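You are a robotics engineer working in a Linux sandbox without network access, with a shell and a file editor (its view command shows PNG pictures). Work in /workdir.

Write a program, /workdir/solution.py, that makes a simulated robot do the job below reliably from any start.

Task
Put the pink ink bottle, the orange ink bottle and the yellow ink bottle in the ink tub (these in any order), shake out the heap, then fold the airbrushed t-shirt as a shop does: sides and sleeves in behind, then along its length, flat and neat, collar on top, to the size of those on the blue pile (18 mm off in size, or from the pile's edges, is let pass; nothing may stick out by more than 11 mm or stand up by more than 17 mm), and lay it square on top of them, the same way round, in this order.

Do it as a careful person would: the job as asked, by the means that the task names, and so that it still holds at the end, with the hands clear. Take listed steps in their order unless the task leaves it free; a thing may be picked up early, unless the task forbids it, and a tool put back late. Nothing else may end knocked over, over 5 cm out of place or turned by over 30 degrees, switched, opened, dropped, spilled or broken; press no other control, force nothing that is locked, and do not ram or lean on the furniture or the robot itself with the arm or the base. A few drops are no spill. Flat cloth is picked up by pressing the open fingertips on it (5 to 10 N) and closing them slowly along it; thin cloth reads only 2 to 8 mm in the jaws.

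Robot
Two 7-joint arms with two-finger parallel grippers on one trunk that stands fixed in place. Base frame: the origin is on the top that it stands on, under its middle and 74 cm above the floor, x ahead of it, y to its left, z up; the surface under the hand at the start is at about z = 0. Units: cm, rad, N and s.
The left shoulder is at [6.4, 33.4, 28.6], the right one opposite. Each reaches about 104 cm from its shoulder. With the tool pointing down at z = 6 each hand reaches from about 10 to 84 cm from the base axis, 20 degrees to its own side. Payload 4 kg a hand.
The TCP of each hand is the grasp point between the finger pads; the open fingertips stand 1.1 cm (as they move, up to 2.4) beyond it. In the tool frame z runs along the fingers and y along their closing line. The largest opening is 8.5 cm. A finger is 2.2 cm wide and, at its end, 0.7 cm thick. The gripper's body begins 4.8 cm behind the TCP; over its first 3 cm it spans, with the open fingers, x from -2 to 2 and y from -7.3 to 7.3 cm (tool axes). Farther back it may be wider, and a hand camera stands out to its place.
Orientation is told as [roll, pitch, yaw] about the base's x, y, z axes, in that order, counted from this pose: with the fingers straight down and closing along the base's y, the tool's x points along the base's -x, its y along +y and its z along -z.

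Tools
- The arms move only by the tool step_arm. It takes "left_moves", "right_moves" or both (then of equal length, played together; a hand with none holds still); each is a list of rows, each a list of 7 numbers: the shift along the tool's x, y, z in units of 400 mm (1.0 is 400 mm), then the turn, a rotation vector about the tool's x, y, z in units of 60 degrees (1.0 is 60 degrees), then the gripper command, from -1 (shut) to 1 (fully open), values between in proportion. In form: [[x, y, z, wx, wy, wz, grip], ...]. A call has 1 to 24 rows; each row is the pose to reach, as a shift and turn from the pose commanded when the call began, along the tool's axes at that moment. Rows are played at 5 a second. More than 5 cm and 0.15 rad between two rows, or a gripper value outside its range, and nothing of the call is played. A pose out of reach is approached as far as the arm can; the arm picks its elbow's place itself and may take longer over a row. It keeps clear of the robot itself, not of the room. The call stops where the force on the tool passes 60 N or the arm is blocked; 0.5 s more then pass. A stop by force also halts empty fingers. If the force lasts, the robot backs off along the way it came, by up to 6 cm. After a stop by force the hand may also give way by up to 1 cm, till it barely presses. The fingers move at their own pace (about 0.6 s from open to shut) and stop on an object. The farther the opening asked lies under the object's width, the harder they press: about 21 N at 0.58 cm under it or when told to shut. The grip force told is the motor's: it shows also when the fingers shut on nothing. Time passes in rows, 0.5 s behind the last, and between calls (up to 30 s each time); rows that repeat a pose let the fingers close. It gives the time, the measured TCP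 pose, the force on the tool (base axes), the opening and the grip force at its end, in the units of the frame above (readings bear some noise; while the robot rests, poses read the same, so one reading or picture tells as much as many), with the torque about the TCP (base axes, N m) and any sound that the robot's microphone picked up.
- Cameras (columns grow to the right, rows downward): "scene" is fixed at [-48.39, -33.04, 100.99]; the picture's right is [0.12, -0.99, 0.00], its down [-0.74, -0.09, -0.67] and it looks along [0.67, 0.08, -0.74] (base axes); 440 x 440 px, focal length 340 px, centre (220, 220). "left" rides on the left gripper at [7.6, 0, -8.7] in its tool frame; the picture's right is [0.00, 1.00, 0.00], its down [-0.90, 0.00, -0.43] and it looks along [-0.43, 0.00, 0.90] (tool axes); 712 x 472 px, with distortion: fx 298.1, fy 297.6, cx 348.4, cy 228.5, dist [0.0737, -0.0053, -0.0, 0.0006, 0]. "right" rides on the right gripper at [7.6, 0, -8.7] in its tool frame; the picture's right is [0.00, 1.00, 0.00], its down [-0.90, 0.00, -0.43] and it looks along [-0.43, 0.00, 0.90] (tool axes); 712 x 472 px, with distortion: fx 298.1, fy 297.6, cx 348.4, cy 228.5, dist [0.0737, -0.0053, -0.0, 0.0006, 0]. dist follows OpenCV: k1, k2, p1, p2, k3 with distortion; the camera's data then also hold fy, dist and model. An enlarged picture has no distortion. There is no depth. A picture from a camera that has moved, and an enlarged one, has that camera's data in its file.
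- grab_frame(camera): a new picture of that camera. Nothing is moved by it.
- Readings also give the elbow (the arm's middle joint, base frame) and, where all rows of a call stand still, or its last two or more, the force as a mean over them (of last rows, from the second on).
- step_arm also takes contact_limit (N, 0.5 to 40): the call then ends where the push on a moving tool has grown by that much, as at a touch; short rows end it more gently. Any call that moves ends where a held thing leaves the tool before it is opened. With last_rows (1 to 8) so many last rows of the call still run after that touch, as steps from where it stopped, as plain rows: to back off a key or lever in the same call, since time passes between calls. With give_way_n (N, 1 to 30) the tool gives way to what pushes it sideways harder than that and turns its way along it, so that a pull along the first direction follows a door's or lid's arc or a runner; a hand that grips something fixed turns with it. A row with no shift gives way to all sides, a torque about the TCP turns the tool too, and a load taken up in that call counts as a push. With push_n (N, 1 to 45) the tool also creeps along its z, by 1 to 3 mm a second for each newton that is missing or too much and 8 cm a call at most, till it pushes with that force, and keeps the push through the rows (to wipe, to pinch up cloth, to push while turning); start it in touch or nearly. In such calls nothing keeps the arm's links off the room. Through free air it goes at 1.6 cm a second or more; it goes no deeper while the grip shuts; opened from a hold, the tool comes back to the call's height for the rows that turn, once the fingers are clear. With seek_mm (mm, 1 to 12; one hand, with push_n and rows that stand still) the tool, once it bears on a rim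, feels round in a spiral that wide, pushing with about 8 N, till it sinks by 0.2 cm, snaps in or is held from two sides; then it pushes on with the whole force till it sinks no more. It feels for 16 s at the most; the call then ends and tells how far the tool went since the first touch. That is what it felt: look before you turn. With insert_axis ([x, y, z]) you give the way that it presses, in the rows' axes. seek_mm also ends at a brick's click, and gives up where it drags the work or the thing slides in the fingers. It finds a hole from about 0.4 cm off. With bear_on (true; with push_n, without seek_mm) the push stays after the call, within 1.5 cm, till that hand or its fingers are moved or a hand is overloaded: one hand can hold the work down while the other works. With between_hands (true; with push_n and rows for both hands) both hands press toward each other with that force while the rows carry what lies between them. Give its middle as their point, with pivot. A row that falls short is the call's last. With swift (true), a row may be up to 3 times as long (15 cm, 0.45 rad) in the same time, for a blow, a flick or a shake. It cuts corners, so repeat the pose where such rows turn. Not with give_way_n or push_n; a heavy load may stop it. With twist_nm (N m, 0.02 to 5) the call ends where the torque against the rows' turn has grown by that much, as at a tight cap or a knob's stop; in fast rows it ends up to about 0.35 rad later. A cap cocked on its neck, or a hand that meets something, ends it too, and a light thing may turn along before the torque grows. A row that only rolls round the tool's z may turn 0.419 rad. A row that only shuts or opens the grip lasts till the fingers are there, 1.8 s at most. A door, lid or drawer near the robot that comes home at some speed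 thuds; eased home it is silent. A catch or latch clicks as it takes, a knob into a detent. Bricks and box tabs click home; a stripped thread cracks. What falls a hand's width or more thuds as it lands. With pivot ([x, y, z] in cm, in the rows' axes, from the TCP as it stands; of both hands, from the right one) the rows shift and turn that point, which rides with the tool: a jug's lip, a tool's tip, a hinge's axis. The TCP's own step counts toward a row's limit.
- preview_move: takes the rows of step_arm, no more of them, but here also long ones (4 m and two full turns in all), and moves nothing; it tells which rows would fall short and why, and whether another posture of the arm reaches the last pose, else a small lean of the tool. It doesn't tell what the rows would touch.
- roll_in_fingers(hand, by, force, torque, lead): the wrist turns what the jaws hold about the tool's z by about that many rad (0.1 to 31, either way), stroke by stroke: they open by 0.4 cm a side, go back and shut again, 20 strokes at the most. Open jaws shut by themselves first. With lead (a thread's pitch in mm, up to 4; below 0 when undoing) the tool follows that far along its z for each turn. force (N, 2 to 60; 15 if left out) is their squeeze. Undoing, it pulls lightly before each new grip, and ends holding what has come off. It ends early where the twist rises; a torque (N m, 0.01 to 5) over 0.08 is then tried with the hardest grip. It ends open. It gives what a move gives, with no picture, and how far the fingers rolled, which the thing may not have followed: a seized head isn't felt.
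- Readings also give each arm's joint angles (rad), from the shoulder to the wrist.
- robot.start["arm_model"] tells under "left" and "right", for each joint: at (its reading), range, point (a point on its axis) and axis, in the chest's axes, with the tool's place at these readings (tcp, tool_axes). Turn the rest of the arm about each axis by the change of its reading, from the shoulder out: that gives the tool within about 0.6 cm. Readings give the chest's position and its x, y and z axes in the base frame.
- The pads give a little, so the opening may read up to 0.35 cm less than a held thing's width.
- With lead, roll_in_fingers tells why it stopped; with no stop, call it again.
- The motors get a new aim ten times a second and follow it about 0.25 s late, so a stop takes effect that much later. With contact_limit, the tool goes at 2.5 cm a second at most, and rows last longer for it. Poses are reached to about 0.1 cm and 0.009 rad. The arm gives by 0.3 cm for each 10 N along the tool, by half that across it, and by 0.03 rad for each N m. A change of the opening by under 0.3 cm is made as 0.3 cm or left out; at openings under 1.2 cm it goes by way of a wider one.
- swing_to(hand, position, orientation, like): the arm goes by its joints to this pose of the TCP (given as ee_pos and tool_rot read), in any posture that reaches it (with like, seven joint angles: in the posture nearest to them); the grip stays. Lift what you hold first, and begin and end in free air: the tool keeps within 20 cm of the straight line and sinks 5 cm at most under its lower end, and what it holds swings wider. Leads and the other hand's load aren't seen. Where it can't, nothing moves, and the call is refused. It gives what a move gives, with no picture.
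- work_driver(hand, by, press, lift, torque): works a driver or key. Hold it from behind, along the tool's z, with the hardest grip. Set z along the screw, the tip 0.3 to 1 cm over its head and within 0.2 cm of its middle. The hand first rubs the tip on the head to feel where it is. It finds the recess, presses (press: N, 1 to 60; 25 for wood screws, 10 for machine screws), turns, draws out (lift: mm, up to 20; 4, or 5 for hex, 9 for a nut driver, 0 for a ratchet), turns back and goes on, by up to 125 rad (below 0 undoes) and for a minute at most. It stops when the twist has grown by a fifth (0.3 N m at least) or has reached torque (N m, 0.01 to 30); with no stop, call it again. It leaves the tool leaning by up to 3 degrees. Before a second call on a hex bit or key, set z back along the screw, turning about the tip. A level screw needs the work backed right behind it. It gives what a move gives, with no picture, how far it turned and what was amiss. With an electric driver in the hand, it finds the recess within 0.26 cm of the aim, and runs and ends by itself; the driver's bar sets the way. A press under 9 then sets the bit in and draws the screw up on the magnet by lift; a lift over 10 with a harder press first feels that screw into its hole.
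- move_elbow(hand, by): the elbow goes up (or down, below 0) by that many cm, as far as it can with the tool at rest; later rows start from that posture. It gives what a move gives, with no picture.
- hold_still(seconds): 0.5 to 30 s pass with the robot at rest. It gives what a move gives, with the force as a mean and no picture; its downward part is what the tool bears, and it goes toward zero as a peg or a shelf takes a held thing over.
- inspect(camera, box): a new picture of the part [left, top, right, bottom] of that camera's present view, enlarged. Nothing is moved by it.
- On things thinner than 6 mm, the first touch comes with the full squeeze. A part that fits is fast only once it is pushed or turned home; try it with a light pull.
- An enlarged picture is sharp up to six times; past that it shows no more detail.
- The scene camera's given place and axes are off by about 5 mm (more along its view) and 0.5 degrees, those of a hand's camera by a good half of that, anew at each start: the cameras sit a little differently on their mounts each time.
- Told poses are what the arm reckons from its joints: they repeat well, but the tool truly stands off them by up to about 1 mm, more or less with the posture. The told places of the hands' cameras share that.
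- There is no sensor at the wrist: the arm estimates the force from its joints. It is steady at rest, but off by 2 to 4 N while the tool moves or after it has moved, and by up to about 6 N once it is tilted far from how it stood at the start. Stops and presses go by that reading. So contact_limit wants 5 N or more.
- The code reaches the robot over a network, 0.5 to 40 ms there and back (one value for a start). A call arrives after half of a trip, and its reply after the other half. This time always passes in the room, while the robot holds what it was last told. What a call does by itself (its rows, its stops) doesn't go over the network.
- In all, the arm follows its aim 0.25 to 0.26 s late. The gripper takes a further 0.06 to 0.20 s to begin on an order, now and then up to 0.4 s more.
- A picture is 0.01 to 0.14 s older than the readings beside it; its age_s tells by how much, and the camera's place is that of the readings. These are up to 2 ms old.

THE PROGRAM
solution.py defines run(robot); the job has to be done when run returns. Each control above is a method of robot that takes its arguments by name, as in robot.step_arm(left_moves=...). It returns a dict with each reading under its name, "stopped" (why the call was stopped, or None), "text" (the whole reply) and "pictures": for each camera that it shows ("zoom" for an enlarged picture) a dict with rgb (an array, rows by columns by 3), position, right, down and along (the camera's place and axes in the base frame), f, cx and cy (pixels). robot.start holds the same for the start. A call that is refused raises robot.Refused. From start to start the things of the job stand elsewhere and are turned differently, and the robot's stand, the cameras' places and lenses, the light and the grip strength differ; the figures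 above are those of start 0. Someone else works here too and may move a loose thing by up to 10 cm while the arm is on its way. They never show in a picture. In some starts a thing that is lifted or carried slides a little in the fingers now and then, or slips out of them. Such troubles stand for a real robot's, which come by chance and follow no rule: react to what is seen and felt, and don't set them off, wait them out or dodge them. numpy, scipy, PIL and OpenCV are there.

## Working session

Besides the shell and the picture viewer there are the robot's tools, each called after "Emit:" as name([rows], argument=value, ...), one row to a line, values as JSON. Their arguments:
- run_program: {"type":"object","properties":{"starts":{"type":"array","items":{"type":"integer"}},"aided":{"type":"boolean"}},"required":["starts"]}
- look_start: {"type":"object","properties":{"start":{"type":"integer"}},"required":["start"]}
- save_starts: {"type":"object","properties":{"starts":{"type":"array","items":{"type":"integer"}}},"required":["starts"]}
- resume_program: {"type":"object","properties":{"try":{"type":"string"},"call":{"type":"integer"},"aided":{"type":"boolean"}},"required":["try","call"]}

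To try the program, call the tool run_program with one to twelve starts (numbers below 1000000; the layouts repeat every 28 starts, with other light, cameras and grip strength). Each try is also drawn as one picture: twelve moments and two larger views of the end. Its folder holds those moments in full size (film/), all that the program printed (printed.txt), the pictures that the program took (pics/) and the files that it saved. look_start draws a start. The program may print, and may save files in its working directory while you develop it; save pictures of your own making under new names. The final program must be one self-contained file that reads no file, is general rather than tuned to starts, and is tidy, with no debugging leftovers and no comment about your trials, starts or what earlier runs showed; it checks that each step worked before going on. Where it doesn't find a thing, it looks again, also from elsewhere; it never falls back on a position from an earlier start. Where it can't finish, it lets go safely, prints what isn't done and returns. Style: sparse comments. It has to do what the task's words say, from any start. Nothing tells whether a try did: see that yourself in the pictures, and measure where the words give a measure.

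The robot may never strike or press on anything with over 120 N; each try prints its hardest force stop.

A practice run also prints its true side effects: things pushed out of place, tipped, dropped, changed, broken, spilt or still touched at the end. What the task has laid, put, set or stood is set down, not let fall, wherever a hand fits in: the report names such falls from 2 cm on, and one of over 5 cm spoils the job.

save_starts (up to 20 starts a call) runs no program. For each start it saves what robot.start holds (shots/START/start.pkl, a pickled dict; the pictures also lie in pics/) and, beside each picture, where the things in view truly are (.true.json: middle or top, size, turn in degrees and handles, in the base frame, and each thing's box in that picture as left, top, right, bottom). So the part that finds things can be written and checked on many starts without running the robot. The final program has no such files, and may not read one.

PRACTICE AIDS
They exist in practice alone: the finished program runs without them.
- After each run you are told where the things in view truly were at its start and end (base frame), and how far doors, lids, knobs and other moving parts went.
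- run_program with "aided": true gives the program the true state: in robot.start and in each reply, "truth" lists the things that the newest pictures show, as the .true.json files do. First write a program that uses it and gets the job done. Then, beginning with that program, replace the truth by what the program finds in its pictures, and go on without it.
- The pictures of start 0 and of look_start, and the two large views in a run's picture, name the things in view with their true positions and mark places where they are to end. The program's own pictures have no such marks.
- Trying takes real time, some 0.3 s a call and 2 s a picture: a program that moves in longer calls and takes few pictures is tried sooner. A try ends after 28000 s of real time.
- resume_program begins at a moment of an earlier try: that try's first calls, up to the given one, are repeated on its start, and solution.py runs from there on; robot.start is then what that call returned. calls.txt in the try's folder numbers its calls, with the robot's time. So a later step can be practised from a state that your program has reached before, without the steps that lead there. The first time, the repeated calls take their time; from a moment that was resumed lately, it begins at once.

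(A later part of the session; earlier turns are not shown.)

```bash
cd /workdir; sed -n 291,540p src/p7*; cat dev/h0.py dev/xlog.py
```

```text
        if len(held) == 1:
            tips.sort(key=lambda tip: 25 * tip[2] - norm(tip[0] - held[0]))
        else:
            tips.sort(key=lambda tip: tip[2] + .2 * self.rng.random())
        return kind, self.line_lay(tips)

    def shake_out(self, again=False):
        held, history = [], []
        while not self.is_open() or again and not history:
            self.tick()
            try:
                kind, held = self.unfold_step(held, history)
                history.append(kind)
                self.note('did', kind)
            except Failed as trouble:
                self.note('trouble', trouble)
                self.recover()
                held = held if 'missed' in str(trouble) else []

    # ---- folding

    def fold_line(self, side):
        y = side * (self.width / 2 + .2)
        return np.array([[2., y], [43.6, y]])

    def fold_holds(self, line):
        """Holds on the two ends of a line, each just inside the shirt's edge."""
        along = unit(line[1] - line[0])
        ends = [self.shirt.edge(point - 5 * way, way, 12) for point, way in zip(line, (-along, along))]
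        if ends[0] is None or ends[1] is None:
            raise Failed('the shirt is out of shape')
        points = [ends[0] + 2. * along, ends[1] - 2.4 * along]
        self.note('fold points', points)
        return grips(self.room, points, [angle(along) + np.pi / 2] * 2, .2, V['fold_opening'])

    def plan_first_fold(self, side):
        line, far = self.fold_line(1), self.fold_line(-1)
        frame = lay_frame(*line)
        footprint = footprint_of(frame)
        later = [(to_local(frame, far), 0., .2, HANDS), (to_local(frame, far + [0, 15]), 0., 2, HANDS)]
        holds = self.fold_holds(to_world(self.match.frame, self.fold_line(side)))
        span = norm(np.subtract(*holds[0][1].values())[:2]) if holds else 0.
        lay = plan_lay(self.rig, self.reach, holds, 38., footprint, span, (side,), later)
        lay.score += 8 * sum(self.match.near(point * [1, side], 9) for point in (HEM_CORNER, SHOULDER_SEAM, SLEEVE_TIP))
        return lay, footprint, span

    def first_fold(self):
        """Lifts the shirt by one fold line and lays it again, with that side and sleeve under it."""
        plan = self.best_of(self.plan_first_fold, [[1], [-1]])
        if not plan:
            raise Failed('the shirt cannot be folded where it lies')
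        lay, footprint, span = plan
        self.note('fold1', lay.score, lay.frame, lay.way[0], span, lay.starts)
        self.take(lay)
        self.lay_down(lay, shake=V.get('shake1', False), span=V.get('span1') and span + V['span1'], stroke=1.5)
        self.look(to_world(lay.frame, np.vstack([footprint[:, :2], footprint[:, :2] * [1, -1]]) * 1.05 + [3, 0]))
        if self.match.score < 70 or self.match.print_seen < 70:
            raise Failed('the first fold went wrong')
        return 1 if perp(heading(self.match.frame[2])) @ heading(lay.frame[2]) > 0 else -1

    def edge_line(self, frame, side, length):
        """The straight line y = a x + b, in the frame, along the shirt's long edge on that side."""
        edge = [self.shirt.edge(to_world(frame, [x, 0.]), side * perp(heading(frame[2])), 20) for x in np.arange(3, length - 5, 1.)]
        edge = [point for point in edge if point is not None]
        if len(edge) < 8:
            raise Failed('the shirt is out of shape')
        return np.polyfit(*to_local(frame, edge).T, 1)

    def second_fold(self, folded):
        """Lifts the other fold line in over the shirt, and tucks its side and sleeve under on the way back."""
        rig, frame = self.rig, self.match.frame
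        slope, offset = self.edge_line(frame, folded, 48.)
        line = to_world(frame, [[x, slope * x + offset - folded * (self.width + .4)] for x in (2., 43.6)])
        inward = folded * perp(unit(line[1] - line[0]))
        rest = V['fold_opening'] / 2
        path = [(rest, 4), (rest + 1.5, 7), (8, 12.5), (16, 18.5), *V.get('down', [(11.5, 15.5), (7, 10.5), (rest + 1.5, 5)]), (rest + .3 - V.get('over', 0), 3.)]
        options = []
        for score, starts in self.fold_holds(line):
            keys = {hand: [s] + [changed(s, step * inward, z, 0.) for step, z in path] for hand, s in starts.items()}
            keys = with_leans(self.room, keys, (0, 1, -1))
            options.append((score + 2 * min(rig.margin(subdivide(keys)).min() - 2, 0), starts, keys))
        if not options:
            raise Failed('the second fold is out of reach')
        score, starts, keys = max(options, key=lambda option: option[0])
        self.note('fold2', score, slope, offset, starts)
        self.approach(starts)
        self.pinch(starts, inward)
        rig.glide(rig.script(*starts).to({hand: k[1:5] for hand, k in keys.items()}, 3.))
        self.hanging()
        rig.glide(rig.script(*starts).to({hand: k[5:] for hand, k in keys.items()}, 2.))
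        self.release(starts, -inward)
        self.look(to_world(frame, product([-3, 25, 53], [-14, 14])))
        return self.measure(frame, 48.)

    def measure(self, frame, length):
        """The folded shirt that lies about along the frame's x, as a block that points to its collar."""
        sides = np.array([self.edge_line(frame, side, length) for side in (1, -1)])
        slope, offset = sides.mean(0)
        frame = np.array([*to_world(frame, [0, offset]), frame[2] + np.arctan(slope)])
        local = to_local(frame, self.shirt.outline)
        inner = local[np.abs(local[:, 1]) < 8, 0]
        foot, collar = np.median(inner[inner < length / 2]), np.percentile(inner[inner > length / 2], 85)
        block = Block([*to_world(frame, [(foot + collar) / 2, 0]), frame[2]], [collar - foot, (sides[0] - sides[1]) @ [length / 2, 1]], 3.)
        self.note('measured', block.frame, block.size, 'taper', (sides[0] - sides[1])[0] * length, 'out', block.distance(self.shirt.outline).max())
        return block

    def look_at_pile(self):
        pile = self.room.things['pile']
        return self.rig.look(at_height(to_world(pile.frame, 15 * product([-1, 0, 1], [-1, 0, 1])), 3.), [self.pile_hand])

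    def see_pile(self):
        for _ in range(2):
            old = self.room.things['pile']
            pile, match = find_pile([self.look_at_pile()], old.xy)
            self.room.things['pile'] = pile
            if match > .5 and norm(pile.xy - old.xy) < 3:
                return pile
        raise Failed('the pile is not in sight')

    def shoulder_holds(self, strip, hands=HANDS):
        """Holds on both shoulders of the strip, the one at +y first, and how far they are from its hem."""
        along, points = heading(strip.frame[2]), []
        for side in (1, -1):
            edge = self.shirt.edge(to_world(strip.frame, [strip.size[0] / 2 - 9, side * V['hold_y']]), along, 12)
            if edge is None:
                raise Failed('the shirt is out of shape')
            points.append(edge - V['inset'] * along)
        holds = grips(self.room, points, [strip.frame[2]] * 2, .15, V['fold_opening'], hands, LAYER)
        return holds, to_local(strip.frame, points)[:, 0].mean() + strip.size[0] / 2

    def plan_last_fold(self, strip, pile):
        """A lay by the shoulders: the lower half goes face down on the pile, the collar half back over it."""
        holds, drop = self.shoulder_holds(strip)
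        hem, fold = pile.size[0] / 2 + V['hem'], -pile.size[0] / 2
        end, rest = pile.size[0] / 2 + V['collar'] - strip.size[0] + drop, drop - hem + fold
        way = np.array([[hem + 1, drop + 3], [hem, drop], [fold, rest], [fold + 2, rest - .5], [end - 5, 8.], [end - 1.2, 4.8], [end, 4.2]])
        way[:, 1] += pile.height - .2
        options = []
        for score, starts in holds:
            ends = {hand: to_world(pile.frame, [0, side * V['hold_y']]) for hand, side in zip(starts, (1, -1))}
            lay = Lay(starts, pile.frame, turn_between(starts, ends), drop, way)
            lay.score = score + lay.work_out(self.rig)
            options.append(lay)
        if not options or max(lay.score for lay in options) < -40:
            raise Failed('the shirt cannot be brought to the pile')
        return max(options, key=lambda lay: lay.score)

    def last_fold(self, lay):
        self.note('last', lay.score, lay.frame, lay.turn, lay.drop, lay.starts)
        self.take(lay)
        self.lay_down(lay, shake=False, stroke=1.5)

    # ---- valley folds

    def edge_holds(self, edges, inward, opening, slack=.25, thick=0., hands=HANDS):
        """Holds with one finger on the bench beside each of these edge points, and the other on the cloth."""
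        points = [edge + (opening / 2 - V.get('beside', .7)) * inward for edge in edges]
        return grips(self.room, points, [angle(inward)] * 2, slack, opening, hands, thick)

    def plan_turn_over(self, holds, crease, inward, peak, rests):
        """The holds and keys that carry an edge over a crease (a point on it, and the way across it)."""
        options, turns = [], np.linspace(0, np.pi, 7)[1:]
        for score, starts in holds:
            keys = {}
            for (hand, s), rest in zip(starts.items(), rests):
                shut = changed(closed_to(s, 0., inward), (0, 0, 1.3))
                radius = (crease - tips_of(shut)) @ inward
                keys[hand] = np.repeat(shut[None], len(turns) + 1, 0)
                keys[hand][1:, :2] += (radius * (1 - np.cos(turns)))[:, None] * inward
                keys[hand][1:, 2] = tip_length(0.) + rest + peak * max(radius, 4.) * np.sin(turns)
            keys = with_leans(self.room, keys, (0,))
            margin = self.rig.margin(subdivide(keys)).min()
            options.append((score + 2 * min(margin - 2, 0) - 99 * (margin < -.3), starts, keys))
        if not options or max(option[0] for option in options) < -40:
            raise Failed('that fold is out of reach')
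        return max(options, key=lambda option: option[0])

    def turn_over(self, starts, keys, inward, least=.12):
        self.approach(starts)
        self.pinch(starts, inward, least=least)
        self.rig.glide(self.rig.script(*starts).to({hand: k[1:4] for hand, k in keys.items()}, 3.))
        self.hanging()
        self.rig.glide(self.rig.script(*starts).to({hand: k[4:] for hand, k in keys.items()}, 2.5))
        self.release(starts, inward, V.get('stroke', 3.))

    def side_fold(self, folded):
        frame = self.match.frame
        slope, offset = self.edge_line(frame, folded, 48.)
        crease = to_world(frame, [0, offset - folded * (self.width + V.get('side_loop', .3))])
        inward = folded * perp(heading(frame[2] + np.arctan(slope)))
        hem = self.shirt.edge(to_world(frame, [6, -folded * 13]), -heading(frame[2]), 12)
        tip = self.corner_at(SLEEVE_TIP * [1, -folded], 8.)[0]
        along = heading(frame[2])
        edges = [self.shirt.edge(point, -inward, 12) for point in (hem + 1.8 * along, tip - 1.3 * along + 5 * inward)]
        score, starts, keys = self.plan_turn_over(self.edge_holds(edges, inward, 3.6), crease, inward, .7, (1.1, V.get('sleeve_z', 2.3)))
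        self.note('side', score, edges, starts, keys)
        self.turn_over(starts, keys, inward)
        self.look(to_world(frame, product([-3, 25, 53], [-14, 14])), .8)
        return self.measure(frame, 48.)

    def end_edges(self, block, end, y):
        """The two points of the block's hem (-1) or collar (1) end at that distance from its middle line, +y first."""
        edges = [self.shirt.edge(to_world(block.frame, [end * (block.size[0] / 2 - 8), side * y]), end * heading(block.frame[2]), 12)
                 for side in (1, -1)]
        if edges[0] is None or edges[1] is None:
            raise Failed('the shirt is out of shape')
        return edges

    def length_fold(self, strip):
        along = heading(strip.frame[2])
        edges = self.end_edges(strip, -1, strip.size[1] / 2 - V.get('hem_y', 2.3))
        crease = to_world(strip.frame, [-V.get('len_loop', 1.6), 0])
        score, starts, keys = self.plan_turn_over(self.edge_holds(edges, along, 4., thick=.3), crease, along, .6, (1.6, 1.6))
        self.note('length', score, edges, starts, keys)
        self.turn_over(starts, keys, along)
        self.look(to_world(strip.frame, product([-5, 28], [-14, 14])), 1.5)
        return self.measure(np.array([*strip.xy, strip.frame[2]]), 24.)

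    def plan_onto_pile(self, packet, pile):
        """A lay by both shoulders, all layers, that turns the packet over."""
        along, y, opening = heading(packet.frame[2]), packet.size[1] / 2 - V.get('top_y', 2.6), V.get('top_opening', 5.4)
        edges = self.end_edges(packet, 1, y)
        drop = to_local(packet.frame, edges)[:, 0].mean() + packet.size[0] / 2 - opening + .7
        frame = np.array([*to_world(pile.frame, [drop - packet.size[0] / 2, 0]), pile.frame[2]])
        back = V.get('top_back', 2.)
        turns = np.array([.3, .6, .9, 1.2, 1.42])
        way = np.column_stack([-drop - back + (drop + back) * np.sin(turns), 3.2 + (drop - .5) * np.cos(turns)])
        way = np.vstack([[-drop - back, drop + 5], [-drop - back, drop + 2.8], way, [0, 3.8]])
        way[:, 1] += pile.height - .2
        options = []
        for score, starts in self.edge_holds(edges, -along, opening, V.get('top_slack', .3), V.get('top_step', 1.7)):
            ends = {hand: to_world(frame, [0, side * y]) for hand, side in zip(starts, (-1, 1))}
            lay = Lay(starts, frame, turn_between(starts, ends), drop + 2.4, way, V.get('tilt', 0.))
            lay.score = score + lay.work_out(self.rig)
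            options.append(lay)
        if not options or max(lay.score for lay in options) < -40:
            raise Failed('the shirt cannot be brought to the pile')
        return max(options, key=lambda lay: lay.score)

    def onto_pile(self, lay, packet):
        self.note('onto', lay.score, lay.frame, lay.turn, lay.drop, lay.starts)
        self.approach(lay.starts)
        self.pinch(lay.starts, -heading(packet.frame[2]), press=V.get('top_press', .3))
        self.lay_down(lay, shake=False, stroke=V.get('top_stroke', 4.))
import os, re
class TimeUp(BaseException): pass
K = int(re.search(r'start(\d+)', os.getcwd()).group(1)); NP = [0]
def _note(self, *a): say('##', f'R={time.time()-T0:.0f}', *a)
def _tick(self):
    if time.time() - T0 > LIMIT: raise TimeUp()
Folder.note, Folder.tick = _note, _tick
def shirt_truth(rig):
    t = truth(rig, 'airbrushed t-shirt'); return t[0] if t else None
def save(name, im): NP[0] += 1; cv2.imwrite(f'x{NP[0]:02d}_{name}.png', im[..., ::-1])
_look = Folder.look
def _look2(self, near, z=.5):
    _look(self, near, z); t = shirt_truth(self.rig); m = self.match
    say('## LOOK', NP[0] + 1, f'call {NCALL[0]} area {self.shirt.area:.0f} score {m.score:.0f} print {m.print_seen:.0f} frame', m.frame, {k: t.get(k) for k in ('own_corners', 'neck', 'lies_open', 'top_z', 'size')} if t else None)
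    save('look', draw(self.shirt, m, t if t and 'own_corners' in t else None, f'{K}.{NP[0]+1} {self.shirt.area:.0f} s{m.score:.0f} p{m.print_seen:.0f} R{time.time()-T0:.0f}'))
    dump(f'x{NP[0]:02d}', dict(outline=self.shirt.outline, printed=self.shirt.printed, frame=m.frame, truth=t, call=NCALL[0]))
Folder.look = _look2
def _hanging(self):
    save('hang', self.rig.view('scene').rgb)
Folder.hanging = _hanging
def flat(views, frame, name, text, z, size=(30, 18), cell=.1):
    local = product(np.arange(size[0], -size[0], -cell), np.arange(size[1], -size[1], -cell)).reshape(int(round(2 * size[0] / cell)), -1, 2)
    class G: xy = to_world(frame, local)
    M = Mosaic(G, views, z); im = np.stack([M(lambda w: w.rgb[..., k]) for k in range(3)], -1).astype(np.uint8).copy()
    cv2.putText(im, f'{K} {name} {text}', (2, 14), 0, .45, (255, 255, 0), 1); save(name, im)
    dump(f'v{NP[0]:02d}', dict(frame=frame, views=[dict(rgb=v.rgb, position=v.position, right=v.axes[0], down=v.axes[1], along=v.axes[2], f=v.focal[0], fy=v.focal[1], cx=v.centre[0], cy=v.centre[1], dist=v.dist, hand=v.hand, hiders=v.hiders, colour=v.bench_colour) for v in views]))
def close_up(f, frame, name, z=.6, size=(30, 18)):
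    t = shirt_truth(f.rig) or {}
    flat([v for v in f.shirt.views if v.hand], frame, name, f"top {t.get('top_z')}", z, size)
def side_view(f, xy, z, name):
    v = f.rig.view('scene'); uv = v.pixel(at_height(xy, z)); b = np.clip([uv[0] - 62, uv[1] - 62, uv[0] + 62, uv[1] + 62], 0, 439).astype(int).tolist()
    if b[2] - b[0] > 20 and b[3] - b[1] > 20:
        save(name, f.rig.call('inspect', camera='scene', box=b)['pictures']['zoom']['rgb'])
def zoom(f, xy, z, name, half=70):
    v = f.rig.view('scene'); uv = v.pixel(at_height(xy, z)); b = np.clip([uv[0] - half, uv[1] - half, uv[0] + half, uv[1] + half], 0, 439).astype(int).tolist()
    if b[2] - b[0] > 30 and b[3] - b[1] > 30: save(name, f.rig.call('inspect', camera='scene', box=b)['pictures']['zoom']['rgb'])
def placed(f, pile, n=3):
    rig = f.rig; views = [f.look_at_pile()]; t = shirt_truth(rig) or {}
    say('## PLACED', NCALL[0], 'top', t.get('top_z'), 'corners', to_local(pile.frame, t['corners']).ravel(), 'own', to_local(pile.frame, t['own_corners'] + [t['neck']]).ravel(), [c[2] for c in t['own_corners'] + [t['neck']]], t['centre'][2], [(x['centre'], x['yaw']) for x in truth(rig, 'folded t-shirt')], pile.frame, pile.size)
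    for _ in range(n - 1):
        views.append(rig.look(at_height(to_world(pile.frame, 13 * product([-1, 0, 1], [-1, 0, 1])), 5.), [f.pile_hand], avoid=[v.post for v in views], apart=16.))
    flat(views[:1], pile.frame, 'end', f"top {t.get('top_z')}", 6., (18, 18)); flat(views, pile.frame, 'all', '', 6., (18, 18))
    zoom(f, pile.xy, 5., 'side', 55)
def resumed(robot, near, z=.5):
    rig = Rig(robot); d = pickle.load(open(f'/workdir/rooms/{K % 28}.pkl', 'rb')); T = {}
    for k, v in d.items():
        o = (Block if 'frame' in v else Lump).__new__(Block if 'frame' in v else Lump); o.__dict__.update(v); T[k] = o
    b = T.pop('bench'); rig.room = room = Room(b, [np.sign(to_local(b.frame, T['heap'].xy)[1])]); room.things.update(T)
    for i, k in zip(INKS, TUB_SPOTS): room.things[i] = standing(to_world(room.things['tub'].frame, k))
    look = Folder.look; Folder.look = lambda s, *n: None; f = Folder(rig); Folder.look = look
    f.look(near, z); return f
def stereo(f, frame, z, name, size=(16, 16)):
    rig = f.rig; best = None
    for hand in HANDS:
        az = azimuth(hand, frame[:2]); out, roll, up = product(np.arange(0, .9, .1), np.arange(-1.2, 1.3, .3), [24, 28, 32]).T
        s = state(np.zeros((len(out), 2)), 0., az + roll, out[:, None] * heading(az)); axes = tool_axes(s)
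        look = axes @ unit(CAMERA_AXES[2] - .3 * CAMERA_AXES[1]); s[:, :3] = at_height(frame[:2], z) - up[:, None] * look - axes @ CAMERA_AT
        side = np.pad(4.5 * axes[:, :, 1], ((0, 0), (0, 4))); m = np.min([rig.room.margin(hand, s + k * side) for k in (-1, 1)], 0)
        sc = np.minimum(m, 3) - 6 * (1 + look[:, 2]) - .1 * up - 9 * (s[:, 2] < z + 8) - .01 * rig.effort(hand, s); i = sc.argmax()
        if best is None or sc[i] > best[0]: best = sc[i], hand, s[i], side[i]
    _, hand, s, side = best; rig.travel(hand, s - side, sight=at_height(to_world(frame, 10 * product([-1, 0, 1], [-1, 0, 1])), z + 8)); views = []
    for k in (-1, 0, 1):
        if k > -1: rig.play(rig.script(hand).to({hand: s + k * side}).wait(1))
        views.append(rig.view(hand))
    t = shirt_truth(rig) or {}; flat([views[1], views[0], views[2]], frame, name, f"top {t.get('top_z')}", z, size)
def placed(f, pile):
    rig = f.rig; stereo(f, pile.frame, 6., 'end'); t = shirt_truth(rig) or {}
    say('## PLACED', NCALL[0], 'top', t.get('top_z'), 'corners', to_local(pile.frame, t['corners']).ravel(), 'own', to_local(pile.frame, t['own_corners'] + [t['neck']]).ravel(), [c[2] for c in t['own_corners'] + [t['neck']]], t['centre'][2], [(x['centre'], x['yaw']) for x in truth(rig, 'folded t-shirt')], pile.frame, pile.size)
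    flat([f.look_at_pile()], pile.frame, 'far', '', 5., (18, 18)); zoom(f, pile.xy, 5., 'side', 55)
def dragged(s, f0, f1, n=6):
    frames = np.linspace(f0, f1, n); k = np.repeat(s[None], n, 0); turn = frames[:, 2] - f0[2]
    k[:, :2] = to_world(frames, to_local(f0, s[:2])); k[:, 3] += turn; k[:, 4:6] = to_world(at_height(np.zeros((n, 2)), turn), s[4:6]); return k
def one_drag(f, f0, f1, z, push=None, opening=8., hands=HANDS):
    rig = f.rig; opts = []
    for hand in hands:
        for yaw, lean in product(azimuth(hand, f0[:2]) + np.arange(-2.4, 2.5, .3), np.arange(-.45, .5, .15)):
            L = lean * heading(yaw); s = state(f0[:2] - tip_length(opening) * L, z + tip_length(opening) * np.cos(lean) + .9 * abs(np.sin(lean)), yaw, L, opening)
            k = dragged(s, f0, f1); opts.append((min(rig.room.margin(hand, k, ignore=('pile',)).min(), 5) - 7 * abs(lean) - .3 * abs(k[3, 3] - azimuth(hand, s)), hand, k))
    sc, hand, k = max(opts, key=lambda o: o[0]); say('drag', sc, hand, k[0], k[-1])
    f.approach({hand: k[0]}); rig.play(rig.script(hand).to({hand: changed(k[0], (0, 0, 1.6))}).by((0, 0, -1.6), step=.5).wait(1))
    if push:
        rig.play(rig.script(hand).wait(6), push_n=push); k[:, 2] = rig.aim[hand][2] - .03 * push
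    rig.play(rig.script(hand).to({hand: k}, 1.5, .1)); rig.play(rig.script(hand).by((0, 0, 9), opening=OPEN))

import time, json, pickle, traceback, sys
T0 = time.time()
LOGF = None
def say(*a):
    global LOGF
    if LOGF is None: LOGF = open('log.txt', 'a')
    np.set_printoptions(precision=2, suppress=True, linewidth=200)
    print(*a, file=LOGF, flush=True)
_call = Rig.call
NCALL = [0]
def _logged(self, tool, **a):
    r = _call(self, tool, **a); NCALL[0] += 1; l = self.reading
    n = max([len(v) for k, v in a.items() if k.endswith('_moves')] + [0])
    o = {k: v for k, v in a.items() if not k.endswith('_moves') and k not in ('like', 'orientation', 'position')}
    hs = [h for h in HANDS if h + '_moves' in a or a.get('hand') == h]
    say(f"[{NCALL[0]} t={l['t']:.1f} R={time.time()-T0:.0f}] {tool[:4]} {n or ''} {o or ''}", *[f"|{h[0]} {l[h+'_ee_pos']} F{l[h+'_force']} w{l[h+'_width']}" for h in hs], ('STOP ' + r['stopped'][:110]) if r.get('stopped') else '')
    tx = r.get('text', '')
    if any(w in tx for w in ('short', 'sound', 'thud', 'reach')): say('   TEXT', ' | '.join(x for x in tx.split('\n') if any(w in x for w in ('short', 'sound', 'thud', 'reach')))[:300])
    return r
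Rig.call = _logged
def truth(rig, name):
    return [t for t in rig.reading.get('truth', []) if t['name'] == name]
def dump(name, obj):
    pickle.dump(obj, open(name + '.pkl', 'wb'))
```

```bash
cd /workdir; ls runs | tr '\n' ' '; ls runs/008_start3 | tr '\n' ' '; grep -n "" runs/008_start3/log.txt | awk -F'[][]' '{print}' | sed -n '/\[12[0-9] t/,/\[165 t/p' | cut -c1-260
```

```text
003_start0 004_start0 004_start1 004_start10 004_start13 004_start14 004_start17 004_start2 004_start20 004_start3 004_start5 004_start7 004_start9 005_start0 005_start1 005_start13 005_start14 005_start17 005_start2 005_start20 005_start24 005_start3 005_start4 005_start5 005_start8 006_start1 006_start5 006_start8 007_start0 007_start1 007_start13 007_start14 007_start17 007_start2 007_start20 007_start24 007_start3 007_start4 007_start5 007_start8 008_start0 008_start1 008_start13 008_start14 008_start17 008_start2 008_start20 008_start24 008_start3 008_start4 008_start5 008_start8 009_start10 009_start11 009_start12 009_start15 009_start16 009_start18 009_start19 009_start21 009_start22 009_start6 009_start7 009_start9 010_start6 011_start12 012_start24 013_start24 014_start24 015_start24 016_start24 017_start24 018_start24 019_start24 calls.txt film film.png log.txt pics printed.txt room.pkl solution.py x01.pkl x01_look.png x02_hang.png x03.pkl x03_look.png x04_hang.png x05.pkl x05_look.png x06_hang.png x07.pkl x07_look.png x08_hang.png x09.pkl x09_look.png x10_hang.png x11.pkl x11_look.png x12_hang.png x13.pkl x13_look.png x14_hang.png x15.pkl x15_look.png 136:[120 t=293.5 R=1414] step 17  |l [19.09, 59.2, 2.95] F[0.1, -2.3, 0.9] w0.4 |r [19.05, 17.81, 3.05] F[1.3, 1.5, 1.9] w0.48 
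137:[121 t=296.2 R=1432] step 6  |l [19.12, 59.25, 11.72] F[-1.1, -0.2, 0.9] w8.52 |r [18.98, 17.75, 11.75] F[0.7, -1.5, -0.5] w8.52 
138:[122 t=300.1 R=1440] step 6  |r [11.79, 0.5, 26.05] F[0.3, -1.0, 0.2] w8.52 
139:[123 t=302.7 R=1442] step 10  |l [37.28, 46.39, 50.01] F[-0.3, -2.1, 0.2] w8.52 
140:[124 t=302.7 R=1444] grab  {'camera': 'left'} 
141:[125 t=302.7 R=1444] grab  {'camera': 'scene'} 
142:## LOOK 9 call 125 area 1318 score 45 print 134 frame [30.22 16.75  1.61] {'own_corners': [[15.7, 17.1, 0.8], [37.7, 17.2, 0.2], [49.4, 53.0, 0.1], [28.5, 53.7, 0.9]], 'neck': [31.8, 63.4, 0.2], 'lies_open': 0.7, 'top_z': 3.3, 'size': None}
143:## R=1445 did side
144:## R=1445 unplanned plan_chord the shirt is out of reach
145:## R=1446 lay 6.648424916154123 [15.   40.5   3.14] 41.0 38.0 55.0 {'right': array([14.3 , 18.07,  2.39,  1.3 ,  0.12,  0.43,  4.  ]), 'left': array([49.6 , 52.44,  2.22,  0.53, -0.  , -0.  ,  4.  ])}
146:[126 t=306.4 R=1450] step 6  |r [14.29, 18.07, 11.32] F[0.0, -1.3, 2.1] w4.0 
147:[127 t=308.9 R=1452] step 9  |l [49.63, 52.44, 11.16] F[-0.4, -1.0, -0.3] w4.04 
148:[128 t=310.7 R=1454] swin  {'hand': 'left'} |l [49.65, 52.43, 11.26] F[-0.7, -0.1, -0.2] w4.04 
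149:[129 t=310.7 R=1456] grab  {'camera': 'right'} 
150:[130 t=311.9 R=1460] step 3  |l [49.56, 52.49, 2.72] F[-0.3, -1.3, 0.5] w4.04 |r [14.35, 18.09, 3.02] F[1.2, -0.3, 2.7] w4.0 
151:[131 t=319.5 R=1545] step 8  |l [49.83, 52.47, 2.71] F[-1.2, -1.5, 10.7] w0.6 |r [14.55, 18.15, 2.61] F[2.6, -2.4, 7.7] w0.36 
152:[132 t=320.4 R=1555] step 1  |l [49.54, 52.44, 3.6] F[-1.7, -0.3, -0.5] w0.6 |r [14.32, 18.04, 3.82] F[0.8, -0.9, 1.2] w0.36 
153:[133 t=325.4 R=1606] step 22  |l [56.0, 65.2, 50.71] F[-0.6, -2.0, -0.1] w0.6 |r [56.01, 15.95, 50.85] F[0.8, -1.8, 1.3] w0.36 
154:[134 t=327.2 R=1621] step 6 {'contact_limit': 5.0} |l [56.02, 68.05, 50.74] F[-0.8, -3.2, -0.4] w0.6 |r [55.94, 13.12, 50.79] F[-0.3, 0.9, 0.7] w0.36 
155:[135 t=330.4 R=1650] step 8 {'swift': True} |l [55.96, 68.01, 50.7] F[0.0, -4.1, -1.7] w0.6 |r [55.94, 13.17, 50.83] F[0.1, -1.4, 0.1] w0.36 
156:[136 t=330.4 R=1651] grab  {'camera': 'scene'} 
157:[137 t=334.4 R=1696] step 17  |l [15.0, 68.0, 3.06] F[-0.4, -1.8, 0.5] w0.6 |r [15.02, 12.93, 2.96] F[-0.2, -1.3, -0.4] w0.32 
158:[138 t=337.4 R=1724] step 6  |l [14.92, 68.0, 11.76] F[-0.2, -0.2, -1.0] w8.52 |r [15.01, 13.0, 11.78] F[-0.3, -0.1, 0.0] w8.52 
159:[139 t=340.1 R=1728] step 5  |l [24.91, 81.55, 26.04] F[-1.8, -1.7, -1.7] w8.52 
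160:[140 t=343.6 R=1732] step 15  |r [16.39, 27.13, 49.92] F[-0.8, -1.8, 0.0] w8.52 
161:[141 t=343.6 R=1734] grab  {'camera': 'right'} 
162:[142 t=343.6 R=1735] grab  {'camera': 'scene'} 
163:## LOOK 11 call 142 area 1061 score 72 print 0 frame [-2.6  25.91  0.7 ] {'own_corners': [[14.4, 13.3, 0.8], [34.5, 36.1, 0.6], [16.5, 68.1, 1.0], [42.9, 30.3, 0.6]], 'neck': [33.7, 56.7, 0.2], 'lies_open': 0.59, 'top_z': 2.7, 'size': None}
164:## R=1736 did chord
165:## R=1736 unplanned plan_side that corner does not show
166:## R=1736 unplanned plan_side that corner does not show
167:## R=1737 lay 17.550426695155704 [19.   38.5   3.14] 31.661683634354674 41.66011004520352 41.523895475685876 {'right': array([13.94, 14.76,  2.36,  1.39,  0.04,  0.22,  4.  ]), 'left': array([39.22, 42.34,  2.22,  0.41, -0.  , -0.  ,  4.  ])}
168:[143 t=350.2 R=1745] step 15  |r [13.88, 14.81, 11.37] F[1.1, -2.5, 1.0] w4.04 
169:[144 t=352.9 R=1748] step 10  |l [39.31, 42.25, 11.23] F[-1.6, 0.3, -0.6] w4.0 
170:[145 t=352.9 R=1749] grab  {'camera': 'right'} 
171:[146 t=354.1 R=1753] step 3  |l [39.18, 42.38, 2.8] F[-1.7, -1.0, -1.1] w4.0 |r [13.89, 14.74, 2.91] F[1.6, -0.6, -0.2] w4.0 
172:[147 t=361.8 R=1836] step 8  |l [39.31, 42.43, 2.66] F[-1.5, -0.9, 10.8] w0.48 |r [14.0, 14.82, 2.55] F[1.2, -1.1, 6.9] w0.4 
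173:[148 t=363.0 R=1851] step 1  |l [39.19, 42.35, 3.59] F[0.2, -1.3, -1.2] w0.32 |r [13.92, 14.74, 3.76] F[1.7, 0.1, -0.1] w0.4 
174:[149 t=367.8 R=1916] step 21  |l [50.6, 57.23, 48.54] F[0.3, -1.5, 0.1] w0.32 |r [50.68, 19.73, 48.58] F[-0.2, 0.0, 0.0] w0.4 
175:[150 t=369.4 R=1937] step 5 {'contact_limit': 5.0} |l [50.62, 59.3, 48.59] F[-0.2, -3.2, -0.4] w0.32 |r [50.74, 17.69, 48.57] F[0.5, 1.8, -0.8] w0.4 
176:[151 t=372.2 R=1976] step 8 {'swift': True} |l [50.65, 59.33, 48.59] F[-0.5, -3.2, -2.0] w0.32 |r [50.73, 17.68, 48.61] F[0.6, 1.1, 0.4] w0.4 
177:[152 t=372.2 R=1977] grab  {'camera': 'scene'} 
178:[153 t=376.0 R=2023] step 16  |l [18.95, 59.22, 3.03] F[0.3, -3.7, 1.8] w0.32 |r [18.98, 17.72, 2.99] F[1.9, 1.2, 0.9] w0.36 
179:[154 t=378.8 R=2046] step 6  |l [18.94, 59.22, 11.79] F[0.2, -0.5, -1.7] w8.52 |r [18.97, 17.7, 11.81] F[0.5, -1.3, -0.4] w8.52 
180:[155 t=382.8 R=2054] step 5  |l [29.21, 69.18, 25.97] F[-0.2, -0.8, -1.0] w8.52 
181:[156 t=388.3 R=2062] step 24  |r [16.44, 27.21, 50.03] F[0.0, -0.8, -0.3] w8.52 
182:[157 t=389.1 R=2063] step 1  |r [16.31, 27.15, 50.12] F[-0.3, -0.1, -0.6] w8.52 
183:[158 t=389.1 R=2065] grab  {'camera': 'right'} 
184:[159 t=389.1 R=2065] grab  {'camera': 'scene'} 
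185:## LOOK 13 call 159 area 1097 score 58 print 32 frame [16.7  45.86 -0.03] {'own_corners': [[18.0, 18.3, 1.9], [33.1, 35.6, 0.2], [48.7, 52.7, 0.1], [28.8, 53.5, 1.0]], 'neck': [30.9, 63.5, 0.2], 'lies_open': 0.6, 'top_z': 3.6, 'size': None}
186:## R=2066 did side
187:## R=2066 unplanned plan_side that shoulder does not show
188:## R=2066 unplanned plan_side that corner does not show
189:## R=2066 unplanned plan_side that shoulder does not show
190:## R=2066 unplanned plan_side that corner does not show
191:## R=2066 unplanned plan_chord the shirt is out of reach
192:## R=2068 lay 9.217718756961466 [15.   40.5   3.14] 41.0 38.0 55.0 {'right': array([18.18, 20.39,  2.33, -1.33, -0.04,  0.15,  4.  ]), 'left': array([48.99, 54.26,  2.22,  0.52, -0.  , -0.  ,  4.  ])}
193:[160 t=393.9 R=2072] step 10  |r [18.24, 20.37, 11.31] F[0.1, -0.5, 0.0] w4.04 
194:[161 t=395.8 R=2075] swin  {'hand': 'right'} |r [18.25, 20.42, 11.28] F[1.2, -1.7, -0.4] w4.04 
195:[162 t=397.8 R=2077] step 7  |l [49.08, 54.4, 11.16] F[-0.7, -0.2, -1.3] w4.04 
196:[163 t=397.8 R=2078] grab  {'camera': 'right'} 
197:[164 t=399.0 R=2083] step 3  |l [49.05, 54.22, 2.81] F[-0.6, 0.5, -0.8] w4.04 |r [18.14, 20.41, 2.96] F[0.8, -1.0, 0.2] w4.04 
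198:[165 t=410.7 R=2215] step 8  |l [49.26, 54.18, 2.75] F[1.4, -2.9, 9.1] w0.44 |r [18.13, 20.44, 2.52] F[1.0, -0.9, 3.9] w0.48 
```

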